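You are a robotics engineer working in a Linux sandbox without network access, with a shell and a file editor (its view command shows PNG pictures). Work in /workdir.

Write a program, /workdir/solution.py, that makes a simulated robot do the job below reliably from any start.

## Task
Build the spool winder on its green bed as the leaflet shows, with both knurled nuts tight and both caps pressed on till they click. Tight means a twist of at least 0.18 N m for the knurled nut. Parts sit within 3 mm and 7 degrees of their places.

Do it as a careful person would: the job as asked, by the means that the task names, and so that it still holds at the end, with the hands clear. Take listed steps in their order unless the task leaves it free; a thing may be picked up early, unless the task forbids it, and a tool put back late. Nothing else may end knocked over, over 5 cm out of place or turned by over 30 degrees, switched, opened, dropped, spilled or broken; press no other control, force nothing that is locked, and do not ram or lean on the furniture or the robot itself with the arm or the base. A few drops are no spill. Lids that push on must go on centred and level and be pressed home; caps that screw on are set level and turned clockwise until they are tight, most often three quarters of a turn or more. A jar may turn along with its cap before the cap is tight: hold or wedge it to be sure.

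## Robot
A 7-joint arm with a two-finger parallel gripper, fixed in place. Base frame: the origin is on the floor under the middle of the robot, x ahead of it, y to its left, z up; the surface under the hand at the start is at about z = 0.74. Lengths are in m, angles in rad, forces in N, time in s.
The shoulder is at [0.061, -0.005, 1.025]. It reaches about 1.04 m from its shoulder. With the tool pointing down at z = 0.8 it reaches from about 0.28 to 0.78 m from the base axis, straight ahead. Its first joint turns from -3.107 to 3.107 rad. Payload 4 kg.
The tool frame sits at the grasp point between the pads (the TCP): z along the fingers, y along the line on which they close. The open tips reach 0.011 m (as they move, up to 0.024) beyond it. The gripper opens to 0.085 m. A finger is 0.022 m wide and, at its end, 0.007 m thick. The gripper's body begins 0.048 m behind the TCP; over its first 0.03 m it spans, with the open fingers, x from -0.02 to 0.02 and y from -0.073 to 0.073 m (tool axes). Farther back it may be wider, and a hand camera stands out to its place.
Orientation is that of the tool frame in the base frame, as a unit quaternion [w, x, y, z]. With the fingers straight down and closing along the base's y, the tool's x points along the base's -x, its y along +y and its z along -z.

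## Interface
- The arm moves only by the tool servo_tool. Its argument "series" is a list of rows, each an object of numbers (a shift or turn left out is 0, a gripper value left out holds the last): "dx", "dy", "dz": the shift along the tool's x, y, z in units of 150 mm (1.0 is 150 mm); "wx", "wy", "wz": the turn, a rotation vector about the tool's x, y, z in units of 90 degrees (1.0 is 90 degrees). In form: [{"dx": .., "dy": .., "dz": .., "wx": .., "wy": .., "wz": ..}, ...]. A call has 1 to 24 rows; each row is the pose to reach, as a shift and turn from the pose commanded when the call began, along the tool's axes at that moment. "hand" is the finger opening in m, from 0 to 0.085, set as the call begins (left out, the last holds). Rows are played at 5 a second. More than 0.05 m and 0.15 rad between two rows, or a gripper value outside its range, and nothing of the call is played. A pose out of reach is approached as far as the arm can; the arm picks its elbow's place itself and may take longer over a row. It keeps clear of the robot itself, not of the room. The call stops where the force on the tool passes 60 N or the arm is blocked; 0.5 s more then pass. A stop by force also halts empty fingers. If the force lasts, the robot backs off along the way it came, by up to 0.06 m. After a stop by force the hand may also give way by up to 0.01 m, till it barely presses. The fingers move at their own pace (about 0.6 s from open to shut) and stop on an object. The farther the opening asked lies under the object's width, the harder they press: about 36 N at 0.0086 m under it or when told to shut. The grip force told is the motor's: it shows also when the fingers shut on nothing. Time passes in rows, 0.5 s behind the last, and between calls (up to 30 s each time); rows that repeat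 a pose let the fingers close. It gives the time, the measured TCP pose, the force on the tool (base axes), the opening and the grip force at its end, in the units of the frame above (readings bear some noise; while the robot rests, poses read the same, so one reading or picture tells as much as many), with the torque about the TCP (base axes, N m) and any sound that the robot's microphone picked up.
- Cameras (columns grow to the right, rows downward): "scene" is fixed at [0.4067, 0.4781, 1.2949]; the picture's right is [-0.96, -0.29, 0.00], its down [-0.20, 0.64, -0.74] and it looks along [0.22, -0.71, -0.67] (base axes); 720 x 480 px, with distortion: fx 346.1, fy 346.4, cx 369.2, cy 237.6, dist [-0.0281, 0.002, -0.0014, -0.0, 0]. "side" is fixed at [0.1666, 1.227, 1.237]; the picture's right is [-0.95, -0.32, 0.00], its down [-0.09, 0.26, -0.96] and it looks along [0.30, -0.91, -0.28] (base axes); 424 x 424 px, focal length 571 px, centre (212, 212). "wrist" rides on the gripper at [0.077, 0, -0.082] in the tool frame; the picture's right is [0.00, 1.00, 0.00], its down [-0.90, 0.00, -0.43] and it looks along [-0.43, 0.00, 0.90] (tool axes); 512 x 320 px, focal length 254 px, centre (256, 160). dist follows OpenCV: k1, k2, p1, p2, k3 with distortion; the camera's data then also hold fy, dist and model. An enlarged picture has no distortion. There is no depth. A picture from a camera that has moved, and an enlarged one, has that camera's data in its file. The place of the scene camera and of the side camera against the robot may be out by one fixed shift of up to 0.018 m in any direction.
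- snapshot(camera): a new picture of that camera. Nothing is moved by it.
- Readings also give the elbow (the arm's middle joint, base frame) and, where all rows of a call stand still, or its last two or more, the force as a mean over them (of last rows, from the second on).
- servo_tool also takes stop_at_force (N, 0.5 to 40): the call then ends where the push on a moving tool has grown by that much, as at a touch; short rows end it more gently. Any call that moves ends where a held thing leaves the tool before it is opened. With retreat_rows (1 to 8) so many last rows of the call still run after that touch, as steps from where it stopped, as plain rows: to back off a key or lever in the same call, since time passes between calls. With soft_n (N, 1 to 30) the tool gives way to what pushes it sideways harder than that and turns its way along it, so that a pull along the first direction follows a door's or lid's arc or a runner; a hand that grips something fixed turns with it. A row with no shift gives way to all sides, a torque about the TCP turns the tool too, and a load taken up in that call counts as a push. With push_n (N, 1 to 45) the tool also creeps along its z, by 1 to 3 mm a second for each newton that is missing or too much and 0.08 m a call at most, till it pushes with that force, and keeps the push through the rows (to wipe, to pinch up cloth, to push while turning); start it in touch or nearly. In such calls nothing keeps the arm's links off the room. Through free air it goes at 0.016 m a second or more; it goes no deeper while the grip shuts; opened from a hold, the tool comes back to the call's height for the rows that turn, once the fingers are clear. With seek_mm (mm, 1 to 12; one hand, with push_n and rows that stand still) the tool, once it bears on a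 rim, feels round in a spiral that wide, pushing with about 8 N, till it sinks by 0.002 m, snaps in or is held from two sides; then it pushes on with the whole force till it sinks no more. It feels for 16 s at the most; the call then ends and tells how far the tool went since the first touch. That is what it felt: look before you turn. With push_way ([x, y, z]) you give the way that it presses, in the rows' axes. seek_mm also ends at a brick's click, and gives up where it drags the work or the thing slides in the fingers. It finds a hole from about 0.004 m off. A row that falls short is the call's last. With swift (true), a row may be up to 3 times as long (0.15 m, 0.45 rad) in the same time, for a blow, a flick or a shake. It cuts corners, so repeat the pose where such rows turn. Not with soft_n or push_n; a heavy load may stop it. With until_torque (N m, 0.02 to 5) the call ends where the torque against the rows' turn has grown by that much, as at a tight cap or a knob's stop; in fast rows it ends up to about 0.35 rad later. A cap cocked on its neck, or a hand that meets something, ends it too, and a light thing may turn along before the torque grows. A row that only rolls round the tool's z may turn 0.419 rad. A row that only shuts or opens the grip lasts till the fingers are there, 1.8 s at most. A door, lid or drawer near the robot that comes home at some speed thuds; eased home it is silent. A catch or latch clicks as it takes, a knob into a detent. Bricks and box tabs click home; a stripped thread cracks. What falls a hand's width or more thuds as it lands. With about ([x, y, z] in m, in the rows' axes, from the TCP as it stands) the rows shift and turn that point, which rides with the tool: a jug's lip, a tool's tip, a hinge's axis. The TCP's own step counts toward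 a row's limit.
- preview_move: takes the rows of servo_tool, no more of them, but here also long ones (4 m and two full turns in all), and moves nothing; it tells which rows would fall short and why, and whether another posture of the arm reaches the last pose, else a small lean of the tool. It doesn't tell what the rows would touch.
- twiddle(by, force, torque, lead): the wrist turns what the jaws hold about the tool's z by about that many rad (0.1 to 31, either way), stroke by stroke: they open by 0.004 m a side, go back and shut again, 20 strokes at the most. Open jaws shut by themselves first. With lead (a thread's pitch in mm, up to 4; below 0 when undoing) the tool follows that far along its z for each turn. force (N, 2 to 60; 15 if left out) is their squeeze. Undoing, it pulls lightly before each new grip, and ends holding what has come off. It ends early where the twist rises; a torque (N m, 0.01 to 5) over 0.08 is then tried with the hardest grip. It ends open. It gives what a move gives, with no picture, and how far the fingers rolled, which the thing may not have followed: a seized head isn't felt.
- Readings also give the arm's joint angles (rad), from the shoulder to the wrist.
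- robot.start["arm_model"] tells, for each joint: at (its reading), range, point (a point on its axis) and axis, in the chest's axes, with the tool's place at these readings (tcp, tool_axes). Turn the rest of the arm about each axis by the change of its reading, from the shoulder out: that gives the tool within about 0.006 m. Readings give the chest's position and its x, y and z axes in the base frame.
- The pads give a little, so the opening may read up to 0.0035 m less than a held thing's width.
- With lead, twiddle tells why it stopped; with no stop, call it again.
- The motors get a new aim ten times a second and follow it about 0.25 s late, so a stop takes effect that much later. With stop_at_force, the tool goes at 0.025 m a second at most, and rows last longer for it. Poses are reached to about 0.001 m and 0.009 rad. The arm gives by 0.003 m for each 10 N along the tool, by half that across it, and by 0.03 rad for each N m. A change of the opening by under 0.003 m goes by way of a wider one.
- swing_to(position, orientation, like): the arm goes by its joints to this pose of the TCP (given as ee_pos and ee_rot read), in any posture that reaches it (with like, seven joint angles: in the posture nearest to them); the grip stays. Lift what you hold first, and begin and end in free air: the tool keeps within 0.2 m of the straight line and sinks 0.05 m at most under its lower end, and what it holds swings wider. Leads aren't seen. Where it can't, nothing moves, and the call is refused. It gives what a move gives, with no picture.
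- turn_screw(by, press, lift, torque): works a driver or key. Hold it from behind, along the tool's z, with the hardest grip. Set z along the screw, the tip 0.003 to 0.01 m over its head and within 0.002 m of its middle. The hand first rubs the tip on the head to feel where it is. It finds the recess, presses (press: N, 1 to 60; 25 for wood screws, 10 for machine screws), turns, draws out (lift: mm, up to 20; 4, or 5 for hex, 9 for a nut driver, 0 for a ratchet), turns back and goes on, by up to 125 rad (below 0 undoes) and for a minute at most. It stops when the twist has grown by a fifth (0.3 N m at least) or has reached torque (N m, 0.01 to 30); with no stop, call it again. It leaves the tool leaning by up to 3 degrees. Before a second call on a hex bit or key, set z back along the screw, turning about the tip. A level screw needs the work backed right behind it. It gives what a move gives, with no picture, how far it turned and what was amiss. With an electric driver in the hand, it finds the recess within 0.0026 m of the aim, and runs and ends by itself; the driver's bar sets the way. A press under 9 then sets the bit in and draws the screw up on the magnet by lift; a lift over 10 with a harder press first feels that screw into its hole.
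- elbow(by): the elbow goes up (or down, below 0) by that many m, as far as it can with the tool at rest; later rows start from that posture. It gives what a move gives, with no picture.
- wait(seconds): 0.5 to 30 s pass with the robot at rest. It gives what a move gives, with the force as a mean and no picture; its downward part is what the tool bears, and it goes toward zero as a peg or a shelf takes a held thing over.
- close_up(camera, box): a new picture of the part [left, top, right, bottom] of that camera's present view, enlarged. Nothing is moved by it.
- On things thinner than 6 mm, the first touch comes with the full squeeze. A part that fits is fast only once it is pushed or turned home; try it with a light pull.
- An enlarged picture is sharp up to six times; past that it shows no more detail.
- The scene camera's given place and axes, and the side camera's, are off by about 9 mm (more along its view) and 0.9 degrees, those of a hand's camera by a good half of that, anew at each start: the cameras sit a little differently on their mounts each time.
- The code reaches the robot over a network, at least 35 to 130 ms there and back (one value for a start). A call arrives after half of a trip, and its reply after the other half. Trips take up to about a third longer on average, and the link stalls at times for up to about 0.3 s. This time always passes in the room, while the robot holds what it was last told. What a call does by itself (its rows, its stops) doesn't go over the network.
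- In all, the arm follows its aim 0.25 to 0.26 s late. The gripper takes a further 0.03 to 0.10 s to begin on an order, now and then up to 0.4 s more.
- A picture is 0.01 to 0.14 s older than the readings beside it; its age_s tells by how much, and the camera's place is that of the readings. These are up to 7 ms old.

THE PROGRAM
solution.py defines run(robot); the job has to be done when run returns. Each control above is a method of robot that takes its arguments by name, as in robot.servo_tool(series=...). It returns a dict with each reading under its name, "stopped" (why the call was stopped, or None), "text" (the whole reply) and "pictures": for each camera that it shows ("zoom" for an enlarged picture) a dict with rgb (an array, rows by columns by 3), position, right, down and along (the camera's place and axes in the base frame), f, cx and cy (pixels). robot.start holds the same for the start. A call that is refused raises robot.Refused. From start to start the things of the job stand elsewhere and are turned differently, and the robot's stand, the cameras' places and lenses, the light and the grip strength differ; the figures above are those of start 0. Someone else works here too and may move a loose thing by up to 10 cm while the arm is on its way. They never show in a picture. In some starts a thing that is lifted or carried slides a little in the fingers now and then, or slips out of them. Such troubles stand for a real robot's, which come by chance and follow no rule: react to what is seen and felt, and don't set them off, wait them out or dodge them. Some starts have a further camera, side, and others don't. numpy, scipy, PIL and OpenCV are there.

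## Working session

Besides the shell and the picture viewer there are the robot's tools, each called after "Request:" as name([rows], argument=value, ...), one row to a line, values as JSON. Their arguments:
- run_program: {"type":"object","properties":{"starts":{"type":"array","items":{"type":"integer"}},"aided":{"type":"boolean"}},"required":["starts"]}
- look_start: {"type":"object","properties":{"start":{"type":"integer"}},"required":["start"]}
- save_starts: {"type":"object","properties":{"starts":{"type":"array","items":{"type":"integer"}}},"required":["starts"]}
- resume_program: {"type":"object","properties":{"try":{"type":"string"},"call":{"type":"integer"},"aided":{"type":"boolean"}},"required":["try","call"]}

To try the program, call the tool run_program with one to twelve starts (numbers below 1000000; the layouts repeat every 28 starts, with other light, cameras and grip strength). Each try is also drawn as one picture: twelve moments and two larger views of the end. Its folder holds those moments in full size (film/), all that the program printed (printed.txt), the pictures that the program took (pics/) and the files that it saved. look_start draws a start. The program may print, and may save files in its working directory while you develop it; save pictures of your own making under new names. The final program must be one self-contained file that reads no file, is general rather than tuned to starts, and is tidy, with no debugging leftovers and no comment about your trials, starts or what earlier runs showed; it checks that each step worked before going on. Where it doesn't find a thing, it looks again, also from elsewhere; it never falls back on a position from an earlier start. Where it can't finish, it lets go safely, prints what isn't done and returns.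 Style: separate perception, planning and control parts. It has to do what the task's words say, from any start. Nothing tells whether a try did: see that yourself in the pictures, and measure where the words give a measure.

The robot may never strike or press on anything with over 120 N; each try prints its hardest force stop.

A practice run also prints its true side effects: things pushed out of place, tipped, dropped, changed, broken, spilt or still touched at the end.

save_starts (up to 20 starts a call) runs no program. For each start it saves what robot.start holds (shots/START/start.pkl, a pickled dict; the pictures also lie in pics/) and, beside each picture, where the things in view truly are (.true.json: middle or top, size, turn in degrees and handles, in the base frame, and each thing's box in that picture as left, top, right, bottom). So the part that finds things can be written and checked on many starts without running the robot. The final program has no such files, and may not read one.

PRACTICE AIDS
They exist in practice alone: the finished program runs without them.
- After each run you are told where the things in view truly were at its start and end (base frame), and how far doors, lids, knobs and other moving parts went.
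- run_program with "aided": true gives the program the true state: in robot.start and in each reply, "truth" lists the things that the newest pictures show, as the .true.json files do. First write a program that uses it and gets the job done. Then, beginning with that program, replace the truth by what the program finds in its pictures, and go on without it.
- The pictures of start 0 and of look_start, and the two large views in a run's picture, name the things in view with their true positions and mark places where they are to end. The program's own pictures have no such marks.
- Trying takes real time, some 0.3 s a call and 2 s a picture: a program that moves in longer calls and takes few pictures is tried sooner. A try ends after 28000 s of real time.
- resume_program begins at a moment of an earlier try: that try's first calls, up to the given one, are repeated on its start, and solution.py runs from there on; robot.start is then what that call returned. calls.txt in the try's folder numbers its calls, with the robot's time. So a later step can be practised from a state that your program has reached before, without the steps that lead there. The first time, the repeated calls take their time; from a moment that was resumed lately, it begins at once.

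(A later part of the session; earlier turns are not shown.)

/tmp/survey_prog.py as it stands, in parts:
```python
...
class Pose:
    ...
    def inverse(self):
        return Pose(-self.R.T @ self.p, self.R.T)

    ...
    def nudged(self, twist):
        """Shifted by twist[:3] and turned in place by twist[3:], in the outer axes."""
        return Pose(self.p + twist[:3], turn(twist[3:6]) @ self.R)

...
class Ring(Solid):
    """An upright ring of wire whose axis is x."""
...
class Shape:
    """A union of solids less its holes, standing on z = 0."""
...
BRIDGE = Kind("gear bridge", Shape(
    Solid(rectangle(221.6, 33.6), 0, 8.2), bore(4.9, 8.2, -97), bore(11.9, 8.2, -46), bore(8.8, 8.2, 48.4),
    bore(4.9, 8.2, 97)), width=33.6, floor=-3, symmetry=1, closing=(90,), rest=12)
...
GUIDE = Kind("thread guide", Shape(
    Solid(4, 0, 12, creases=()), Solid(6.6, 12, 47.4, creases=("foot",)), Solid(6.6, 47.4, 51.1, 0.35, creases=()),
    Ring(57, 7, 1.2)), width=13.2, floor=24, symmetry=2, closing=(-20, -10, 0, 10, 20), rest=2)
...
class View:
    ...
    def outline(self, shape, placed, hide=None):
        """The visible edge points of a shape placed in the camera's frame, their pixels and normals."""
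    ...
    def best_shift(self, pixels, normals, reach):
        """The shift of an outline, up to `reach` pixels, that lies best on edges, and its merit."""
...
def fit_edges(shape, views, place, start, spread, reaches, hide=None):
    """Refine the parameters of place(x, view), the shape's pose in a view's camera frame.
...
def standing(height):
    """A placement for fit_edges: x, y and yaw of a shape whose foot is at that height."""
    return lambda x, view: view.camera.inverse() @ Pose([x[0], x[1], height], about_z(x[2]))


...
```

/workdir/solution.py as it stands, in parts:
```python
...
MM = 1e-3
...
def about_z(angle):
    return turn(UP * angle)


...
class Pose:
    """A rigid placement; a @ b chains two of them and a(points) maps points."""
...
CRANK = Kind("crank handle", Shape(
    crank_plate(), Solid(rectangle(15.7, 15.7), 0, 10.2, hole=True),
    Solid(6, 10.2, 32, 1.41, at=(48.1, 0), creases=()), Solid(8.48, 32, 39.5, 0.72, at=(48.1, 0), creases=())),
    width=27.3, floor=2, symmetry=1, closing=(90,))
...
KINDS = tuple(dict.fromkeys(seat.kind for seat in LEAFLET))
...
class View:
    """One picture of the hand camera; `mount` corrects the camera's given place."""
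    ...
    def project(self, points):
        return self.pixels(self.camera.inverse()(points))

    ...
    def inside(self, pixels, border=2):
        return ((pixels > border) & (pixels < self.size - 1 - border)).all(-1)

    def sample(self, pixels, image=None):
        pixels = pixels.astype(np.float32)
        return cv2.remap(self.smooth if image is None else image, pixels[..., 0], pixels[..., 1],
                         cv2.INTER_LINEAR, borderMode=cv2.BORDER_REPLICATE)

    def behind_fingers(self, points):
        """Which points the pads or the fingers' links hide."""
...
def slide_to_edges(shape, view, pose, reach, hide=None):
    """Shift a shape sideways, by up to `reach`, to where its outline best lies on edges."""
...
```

View /tmp/m.jpg

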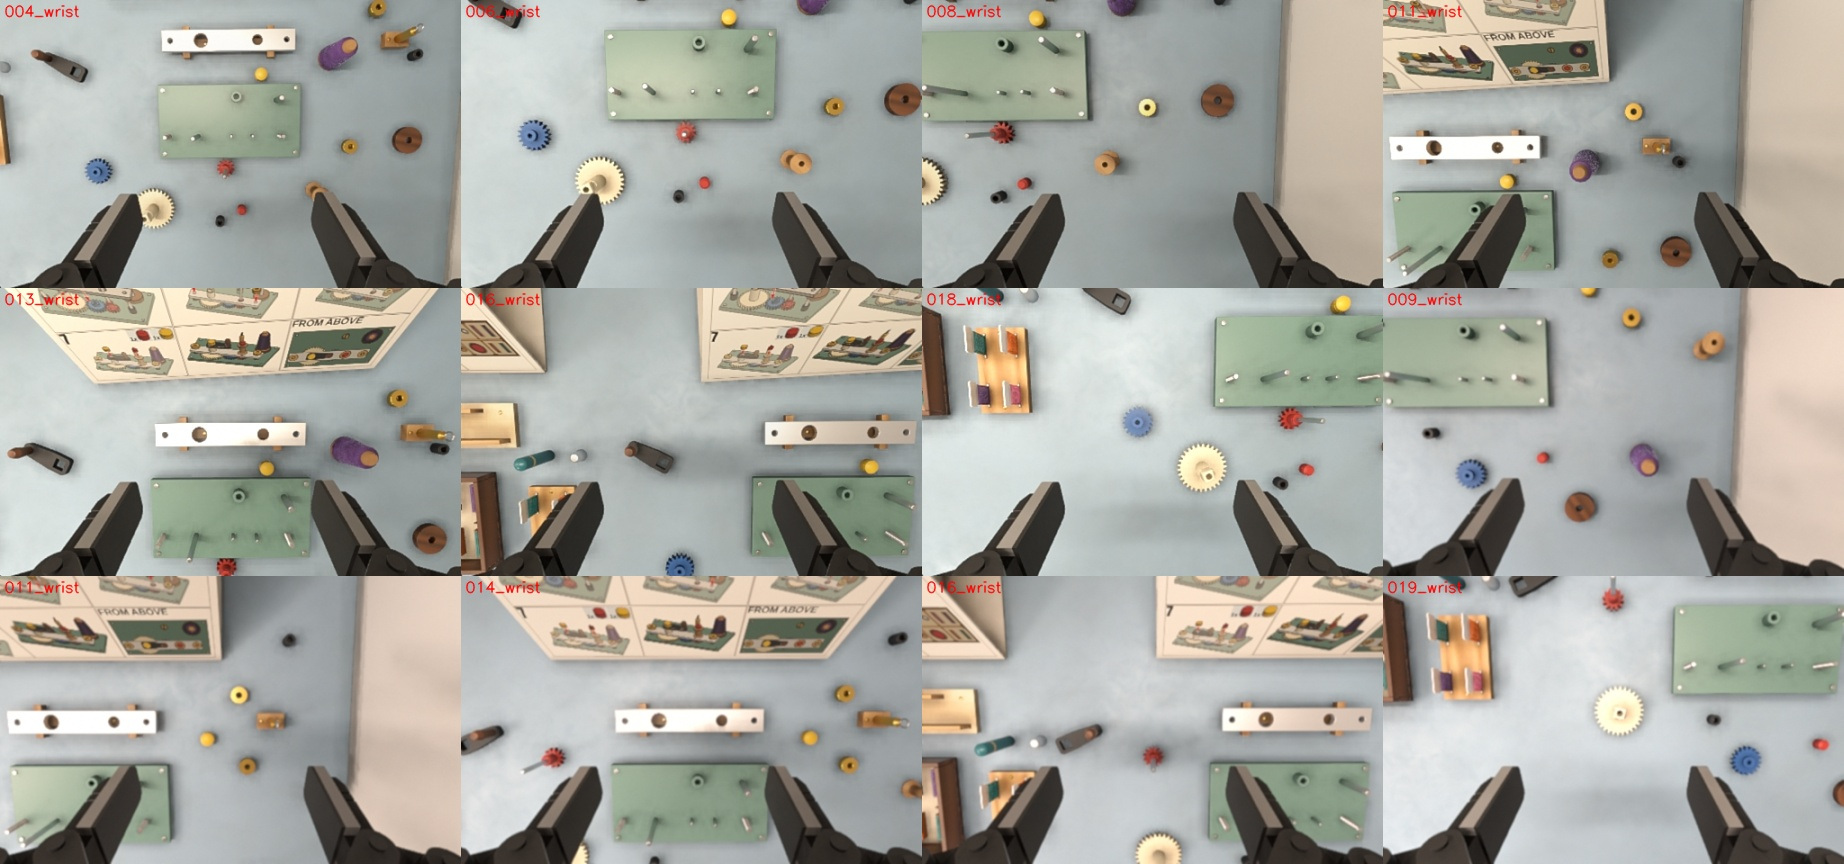

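```bash
cd /workdir; cat > dev/data.py <<'E'
import sys,runpy,pickle,json,glob,os,time
import numpy as np, cv2
S=runpy.run_path('/workdir/solution.py'); globals().update({k:v for k,v in S.items() if not k.startswith('__')})
BYNAME={k.name:k for k in KINDS}
def true_parts(T,table=0.74):
    out=[]
    for t in T:
        k=BYNAME.get(t['name'])
        if k:
            p=Pose([*t['centre'][:2],table+k.rest*MM],about_z(np.radians(t['yaw'])))
            if k is CRANK: p=p@Pose([-0.0222,0,0])
            out.append((k,p))
    return out
def qpose(r):
    w,x,y,z=r['ee_rot']; return Pose(r['ee_pos'],Rotation.from_quat([x,y,z,w]).as_matrix())
def start_views():
    for n in range(28):
        s=pickle.load(open(f'/workdir/shots/{n}/start.pkl','rb'))
        T=json.load(open(f'/workdir/shots/{n}/pics/000_scene.true.json'))
        if isinstance(T,dict): T=T.get('things',T)
        yield 's%d'%n,View(s['pictures']['wrist'],Pose(),qpose(s),0.085),true_parts(T)
def survey_views():
    for f in sorted(glob.glob('/workdir/runs/*/survey.pkl')):
        d=pickle.load(open(f,'rb')); P=true_parts(d['start']['truth'])
        for i,v in enumerate(d['views']):
            yield f.split('/')[-2][4:]+'_%d'%i,View(v['pic'],Pose(),Pose(*v['tool']),0.085),P
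E
cat > /tmp/t.py <<'E'
exec(open('/workdir/dev/data.py').read())
import itertools, collections
def feat(rgb):
    L=np.log(np.asarray(rgb,np.float32)+10); return np.stack([L[...,0]-L[...,1],L[...,2]-L[...,1],L.mean(-1)],-1)
acc=collections.defaultdict(list)
for name,v,P in itertools.chain(start_views(),survey_views()):
    F=feat(v.rgb); blue=(F[...,1]-F[...,0]>0.05)&(F[...,2]>4.2)
    t=np.median(F[blue],0)
    if name[0]=='s' and name[1]!='t': print(name,t.round(2),round(blue.mean(),2),end=' | ')
    acc['table'].append(F[blue][::300]-t)
    for k,p in P:
        if not v.inside(v.project(p(k.shape.hull))).all() or v.behind_fingers(p(k.shape.hull)).any(): continue
        p2,m=slide_to_edges(k.shape,v,p,0.012)
        if m<0.12: continue
        for i,s in enumerate(k.shape.solids):
            if s.hole or isinstance(s,Ring): continue
            pts=np.concatenate([np.c_[s.at+s.rim*0.7*sc,np.full(len(s.rim),z)] for z,sc in ((s.top,s.taper),((s.top+s.foot)/2,1))])
            acc[k.name+str(i)].append(feat(v.sample(v.project(p2(pts))[None],v.rgb)[0])-t)
print()
for k,a in acc.items():
    a=np.concatenate(a); print('%-16s'%k,*(np.percentile(a[:,i],[10,50,90]).round(2) for i in range(3)))
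pickle.dump(dict(acc),open('/tmp/acc.pkl','wb'))
E
python3 /tmp/t.py
```

```text
s0 [-0.05  0.03  5.25] 0.5 | s1 [-0.05  0.01  5.27] 0.46 | s2 [-0.06  0.18  4.8 ] 0.01 | s3 [-0.06  0.02  5.3 ] 0.73 | s4 [-0.11  0.08  5.16] 0.6 | s5 [-0.2   0.1   4.59] 0.0 | s6 [-0.06  0.01  5.4 ] 0.67 | s7 [-0.1   0.04  5.22] 0.73 | s8 [-0.05  0.04  5.13] 0.57 | s9 [-0.09  0.04  5.29] 0.61 | s10 [-0.13  0.08  5.17] 0.63 | s11 [-0.08  0.02  5.11] 0.63 | s12 [-0.04  0.22  5.04] 0.01 | s13 [-0.03  0.03  5.27] 0.18 | s14 [-0.09  0.02  5.24] 0.73 | s15 [-0.1   0.05  5.18] 0.68 | s16 [-0.05  0.02  5.28] 0.57 | s17 [-0.09  0.02  5.15] 0.63 | s18 [-0.09  0.02  5.26] 0.61 | s19 [-0.06  0.    5.09] 0.02 | s20 [-0.05  0.03  5.34] 0.73 | s21 [-0.08  0.04  5.13] 0.44 | s22 [-0.21  0.27  4.73] 0.0 | s23 [-0.07  0.04  5.06] 0.47 | s24 [nan nan nan] 0.0 | s25 [-0.1   0.02  5.33] 0.68 | s26 [-0.07  0.02  5.2 ] 0.48 | s27 [-0.05  0.01  5.16] 0.16 | 
table            [-0.01 -0.    0.01] [-0.01  0.    0.01] [-0.18 -0.    0.15]
spacer0          [nan nan nan] [nan nan nan] [nan nan nan]
crank handle0    [nan nan nan] [nan nan nan] [nan nan nan]
crank handle2    [nan nan nan] [nan nan nan] [nan nan nan]
crank handle3    [nan nan nan] [nan nan nan] [nan nan nan]
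bare spool0      [0.3  0.33 0.4 ] [-0.56 -0.39 -0.33] [-0.8  -0.31  0.03]
bare spool1      [0.3  0.32 0.42] [-0.59 -0.4  -0.33] [-0.69 -0.17  0.11]
bare spool2      [0.29 0.32 0.38] [-0.56 -0.4  -0.33] [-0.34 -0.15  0.14]
thread guide0    [nan nan nan] [nan nan nan] [nan nan nan]
thread guide1    [nan nan nan] [nan nan nan] [nan nan nan]
thread guide2    [nan nan nan] [nan nan nan] [nan nan nan]
cone disc0       [nan nan nan] [nan nan nan] [nan nan nan]
silk cone0       [nan nan nan] [nan nan nan] [nan nan nan]
silk cone1       [nan nan nan] [nan nan nan] [nan nan nan]
silk cone2       [nan nan nan] [nan nan nan] [nan nan nan]
knurled nut0     [nan nan nan] [nan nan nan] [nan nan nan]
knurled nut1     [nan nan nan] [nan nan nan] [nan nan nan]
crank cap0       [nan nan nan] [nan nan nan] [nan nan nan]
crank cap1       [nan nan nan] [nan nan nan] [nan nan nan]
spool cap0       [nan nan nan] [nan nan nan] [nan nan nan]
spool cap1       [nan nan nan] [nan nan nan] [nan nan nan]
large gear0      [0.06 0.12 0.17] [-0.24 -0.19 -0.16] [0.09 0.25 0.46]
large gear1      [0.09 0.15 0.2 ] [-0.31 -0.22 -0.16] [-0.32 -0.06  0.31]
large gear2      [0.06 0.1  0.17] [-0.25 -0.16 -0.12] [-0.12  0.23  0.44]
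medium gear0     [-0.26 -0.16 -0.09] [0.08 0.26 0.32] [-0.51 -0.28 -0.07]
medium gear1     [-0.25 -0.17 -0.1 ] [0.09 0.25 0.32] [-0.53 -0.24 -0.03]
spindle gear0    [0.26 0.81 1.02] [-0.19 -0.12 -0.02] [-0.97 -0.59 -0.23]
spindle gear1    [0.32 0.81 1.  ] [-0.17 -0.11 -0.02] [-0.97 -0.57 -0.22]
spindle gear2    [-0.02  0.04  0.37] [-0.12 -0.03  0.01] [-0.44 -0.18  0.26]
gear bridge0     [0.04 0.1  0.14] [-0.1  -0.07 -0.01] [0.09 0.4  0.56]
numpy/_core/fromnumeric.py:3860: RuntimeWarning: Mean of empty slice.
  return _methods._mean(a, axis=axis, dtype=dtype,
numpy/_core/_methods.py:136: RuntimeWarning: invalid value encountered in divide
  ret = um.true_divide(
```

```bash
cd /workdir; python3 - <<'E'
s=open('/tmp/t.py').read()
s=s.replace("""blue=(F[...,1]-F[...,0]>0.05)&(F[...,2]>4.2)
    t=np.median(F[blue],0)
    if name[0]=='s' and name[1]!='t': print(name,t.round(2),round(blue.mean(),2),end=' | ')
    acc['table'].append(F[blue][::300]-t)""","""b=[p for k,p in P if k is BRIDGE][0].p
    G=np.stack(np.meshgrid(np.arange(0.3,b[0]+0.08,0.01),np.arange(b[1]-0.4,b[1]+0.33,0.01),[0.74]),-1).reshape(-1,3)
    G=G[v.inside(v.project(G))&~v.behind_fingers(G)]
    for k,p in P: G=G[np.linalg.norm(G[:,:2]-p.p[:2],axis=1)>k.shape.radius+0.03]
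    G=G[(abs(G[:,0]-b[0]+0.135)>0.08)|(abs(G[:,1]-b[1])>0.14)]
    if len(G)<100: continue
    T=feat(v.sample(v.project(G)[None])[0]); t=np.median(T,0); acc['table'].append(T-t); acc['cast'].append(t[None])
    for nm,q in (('bed',[[b[0]-0.135+dx,b[1]+dy,0.752] for dx in (-0.04,0,0.04) for dy in np.arange(-0.1,0.1,0.02)]),('wall',[[x,b[1]-0.425,z] for x in np.arange(0.3,0.9,0.05) for z in (0.78,0.82,0.9)])):
        q=np.array(q); q=q[v.inside(v.project(q))&~v.behind_fingers(q)]
        if len(q): acc[nm].append(feat(v.sample(v.project(q)[None])[0])-t)""")
s=s.replace("[10,50,90]","[3,15,50,85,97]")
open('/tmp/t.py','w').write(s)
E
python3 /tmp/t.py
```

```text
table            [-0.01 -0.01  0.    0.01  0.02] [-0.01 -0.01  0.    0.    0.01] [-0.19 -0.1   0.    0.12  0.18]
cast             [-0.11 -0.1  -0.05 -0.02 -0.  ] [-0.03 -0.01  0.02  0.05  0.07] [5.07 5.12 5.22 5.33 5.37]
bed              [-0.11 -0.09 -0.07 -0.02  0.01] [-0.16 -0.15 -0.14 -0.13 -0.12] [-0.64 -0.29 -0.15 -0.03  0.08]
wall             [0.1  0.11 0.11 0.12 0.12] [-0.09 -0.09 -0.08 -0.08 -0.08] [0.03 0.08 0.14 0.18 0.21]
spacer0          [0.   0.04 0.08 0.11 0.13] [-0.1  -0.07 -0.05 -0.02  0.  ] [-2.2  -1.46 -1.04 -0.76 -0.49]
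crank handle0    [0.   0.05 0.11 0.16 0.37] [-0.25 -0.1  -0.07 -0.03 -0.  ] [-1.73 -1.21 -0.81 -0.56 -0.4 ]
crank handle2    [0.15 0.24 0.33 0.4  0.44] [-0.32 -0.27 -0.21 -0.13 -0.07] [-1.38 -1.19 -0.95 -0.57 -0.29]
crank handle3    [0.14 0.27 0.34 0.4  0.44] [-0.33 -0.28 -0.21 -0.14 -0.06] [-1.15 -0.94 -0.6  -0.34 -0.2 ]
bare spool0      [0.27 0.3  0.32 0.35 0.39] [-0.46 -0.42 -0.38 -0.33 -0.27] [-1.03 -0.78 -0.35 -0.17 -0.04]
bare spool1      [0.27 0.3  0.31 0.34 0.41] [-0.53 -0.42 -0.39 -0.34 -0.28] [-1.11 -0.55 -0.21 -0.09 -0.01]
bare spool2      [0.24 0.3  0.32 0.34 0.37] [-0.44 -0.42 -0.4  -0.33 -0.22] [-0.44 -0.33 -0.19 -0.08 -0.  ]
thread guide0    [0.25 0.33 0.4  0.47 0.53] [-1.07 -0.89 -0.74 -0.46 -0.31] [-1.12 -1.   -0.83 -0.49 -0.33]
thread guide1    [0.04 0.15 0.23 0.3  0.36] [-0.77 -0.69 -0.48 -0.22 -0.03] [-0.79 -0.73 -0.58 -0.25  0.  ]
thread guide2    [0.02 0.1  0.18 0.25 0.33] [-0.73 -0.51 -0.26 -0.09 -0.01] [-0.75 -0.6  -0.31 -0.11  0.08]
cone disc0       [0.29 0.34 0.44 0.47 0.48] [-0.38 -0.36 -0.32 -0.22 -0.18] [-0.9  -0.82 -0.7  -0.47 -0.34]
silk cone0       [0.18 0.28 0.37 0.4  0.42] [-0.34  0.25  0.38  0.43  0.45] [-1.14 -0.9  -0.7  -0.49 -0.2 ]
silk cone1       [0.21 0.3  0.37 0.42 0.44] [-0.42 -0.21  0.2   0.4   0.44] [-0.93 -0.74 -0.53 -0.3  -0.17]
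silk cone2       [0.28 0.33 0.34 0.36 0.38] [-0.44 -0.42 -0.39 -0.31 -0.25] [-0.59 -0.35 -0.25 -0.16 -0.12]
knurled nut0     [0.08 0.19 0.29 0.33 0.46] [-1.31 -0.83 -0.72 -0.55 -0.09] [-1.39 -0.85 -0.47 -0.15  0.3 ]
knurled nut1     [0.06 0.21 0.3  0.32 0.34] [-0.86 -0.8  -0.72 -0.56 -0.05] [-0.81 -0.55 -0.41 -0.03  0.33]
crank cap0       [0.14 0.21 0.26 0.28 0.29] [-1.12 -1.06 -0.9  -0.71 -0.56] [-0.64 -0.31 -0.17 -0.02  0.05]
crank cap1       [0.13 0.19 0.25 0.28 0.29] [-1.12 -1.05 -0.89 -0.66 -0.38] [-0.34 -0.25 -0.13 -0.01  0.07]
spool cap0       [0.66 0.75 0.87 0.96 1.01] [-0.19 -0.16 -0.13 -0.09 -0.07] [-1.1  -0.8  -0.59 -0.43 -0.3 ]
spool cap1       [0.51 0.69 0.87 0.97 1.01] [-0.19 -0.17 -0.14 -0.08 -0.05] [-0.75 -0.63 -0.49 -0.36 -0.24]
large gear0      [0.02 0.06 0.12 0.15 0.17] [-0.23 -0.22 -0.19 -0.16 -0.11] [-0.18  0.13  0.21  0.29  0.33]
large gear1      [0.04 0.1  0.15 0.17 0.2 ] [-0.34 -0.25 -0.22 -0.17 -0.13] [-0.71 -0.29 -0.11  0.15  0.28]
large gear2      [0.03 0.06 0.1  0.13 0.17] [-0.31 -0.2  -0.16 -0.11 -0.08] [-0.66 -0.06  0.18  0.3   0.36]
medium gear0     [-0.3  -0.25 -0.18 -0.11 -0.05] [0.18 0.23 0.27 0.32 0.35] [-0.7  -0.52 -0.34 -0.22 -0.1 ]
medium gear1     [-0.33 -0.25 -0.18 -0.12 -0.06] [0.19 0.22 0.26 0.31 0.4 ] [-0.88 -0.52 -0.31 -0.16 -0.02]
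spindle gear0    [0.02 0.54 0.79 0.94 1.06] [-0.18 -0.15 -0.12 -0.05  0.  ] [-1.21 -0.93 -0.66 -0.4  -0.21]
spindle gear1    [0.13 0.43 0.79 0.93 1.03] [-0.16 -0.14 -0.1  -0.04  0.  ] [-1.12 -0.96 -0.63 -0.38 -0.19]
spindle gear2    [-0.04 -0.01  0.04  0.15  0.75] [-0.11 -0.06 -0.02  0.01  0.02] [-0.85 -0.42 -0.21  0.07  0.27]
gear bridge0     [0.02 0.04 0.1  0.12 0.13] [-0.1  -0.09 -0.06 -0.01  0.01] [-0.03  0.06  0.29  0.41  0.45]
```

```bash
cd /workdir; cat >> dev/data.py <<'E'
def load_view(run,n):
    """a view saved by dev_view, with its raw picture"""
    d=pickle.load(open(f'{run}/v{n:04d}.pkl','rb'))
    for j in glob.glob(f'{run}/pics/*.json'):
        if j.endswith('true.json'): continue
        c=json.load(open(j))
        if 'position' in c and np.abs(np.array(c['position'])-d['given'][0]).max()<2e-5 and abs(c['f']-d.get('f',c['f']))<0.1:
            c['rgb']=cv2.imread(j[:-4]+'png')[...,::-1].copy()
            v=View(c,Pose(*d['given']).inverse()@Pose(*d['cam']),Pose(*d['tool']),d['opening'])
            return v,(None if d['pose'] is None else Pose(*d['pose']))
def draw(v,shape,pose,im=None,col=(0,255,0)):
    im=np.ascontiguousarray(v.rgb[...,::-1]).copy() if im is None else im
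    for p in v.outline(shape,v.camera.inverse()@pose)[1]: cv2.circle(im,(int(p[0]*16),int(p[1]*16)),8,col,-1,cv2.LINE_AA,4)
    return im
E
cat > /tmp/t.py <<'E'
exec(open('/workdir/dev/data.py').read())
ims=[]
for run,n,yaw in (('012',188,-90),('014',248,-90),('012',203,-112),('014',263,-84),('014',281,-84),('014',318,-84)):
    v,p=load_view(f'runs/{run}_start8',n)
    if n in (281,318): p=p0
    p0=p=Pose(p.p,about_z(np.radians(yaw)))
    c=v.project(p([0,0,0.056])); 
    if not v.inside(c): continue
    s=0.016*v.f/np.linalg.norm(v.camera.p-p([0,0,0.056])); k=200/s
    M=np.array([[k,0,200-k*c[0]],[0,k,200-k*c[1]]]); im=cv2.warpAffine(v.rgb[...,::-1],M,(400,400),flags=cv2.INTER_CUBIC)
    for q in v.outline(GUIDE.shape,v.camera.inverse()@p)[1]: cv2.circle(im,tuple((M@[*q,1]).round().astype(int).tolist()),1,(0,255,0),-1)
    ims.append(im)
cv2.imwrite('/tmp/m.jpg',np.hstack(ims))
E
python3 /tmp/t.py
```

```text
(no output)
```

View /tmp/m.jpg

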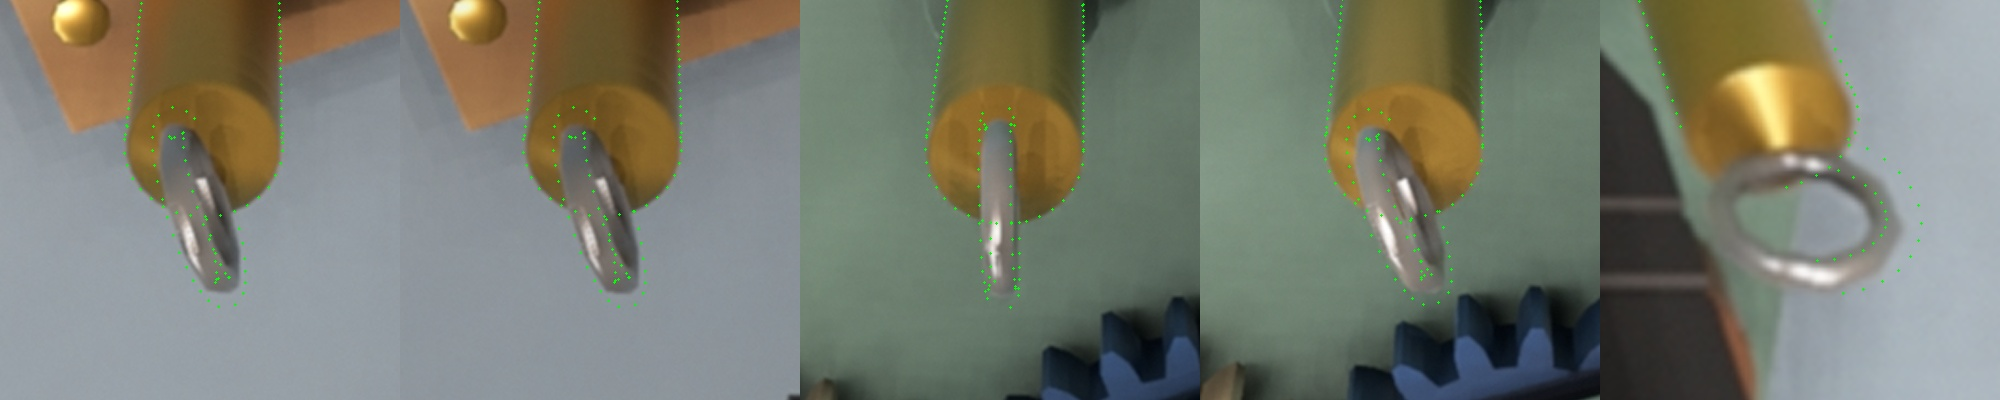

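```bash
cd /workdir; cat > /tmp/t.py <<'E'
exec(open('/workdir/dev/data.py').read())
D=[]
for run,n,yaw in (('012',188,-90),('014',248,-90),('012',203,-112),('014',263,-84)):
    v,p=load_view(f'runs/{run}_start8',n); D.append((v,Pose(p.p,about_z(np.radians(yaw)))))
def merit(v,shape,p):
    pts,px,nr=v.outline(shape,v.camera.inverse()@p)
    return v.best_shift(px,nr,5)[1]
res=[]
for h in (55.5,56.5,57.5,58.5):
  for r in (5.5,6,6.5):
    for w in (1.2,1.35,1.5):
        sh=Shape(Ring(h,r,w)); res.append((np.mean([merit(v,sh,p) for v,p in D]),h,r,w))
res.sort(reverse=True); print(res[:6])
sh=Shape(Ring(*res[0][1:]))
for v,p in D:
    a=np.arange(-90,90,3); m=np.array([merit(v,sh,p.nudged(np.r_[0,0,0,0,0,np.radians(t)])) for t in a]); o=np.argsort(-m)[:5]; print(a[o],m[o])
    x,share=fit_edges(sh,[v],standing(p.p[2]),[*p.p[:2],p.yaw+np.radians(a[o[0]])],[0.0005,0.0005,0.1],(5,3,2.5)); print(np.degrees(x[2]-p.yaw),share)
E
python3 /tmp/t.py
```

```text
[(np.float64(0.40906539386075336), 55.5, 6, 1.2), (np.float64(0.40808360336284977), 56.5, 6, 1.2), (np.float64(0.40684914929713856), 57.5, 5.5, 1.2), (np.float64(0.4050334435633861), 57.5, 6, 1.2), (np.float64(0.404723369128826), 56.5, 5.5, 1.2), (np.float64(0.4028305558120907), 58.5, 5.5, 1.2)]
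[ 0 -3 -6  3 -9] [0.41 0.39 0.35 0.34 0.34]
-1.4154572642366805 0.75
[ 0 -3 -6 -9  3] [0.4  0.39 0.34 0.33 0.32]
-1.7471633939802282 0.7115384615384616
[ 0 -3  3 -9  6] [0.46 0.4  0.4  0.38 0.37]
-0.1410852758614604 0.7884615384615384
[  0 -21 -18  -3 -15] [0.37 0.36 0.35 0.35 0.34]
-1.5746360236207986 0.6346153846153846
```

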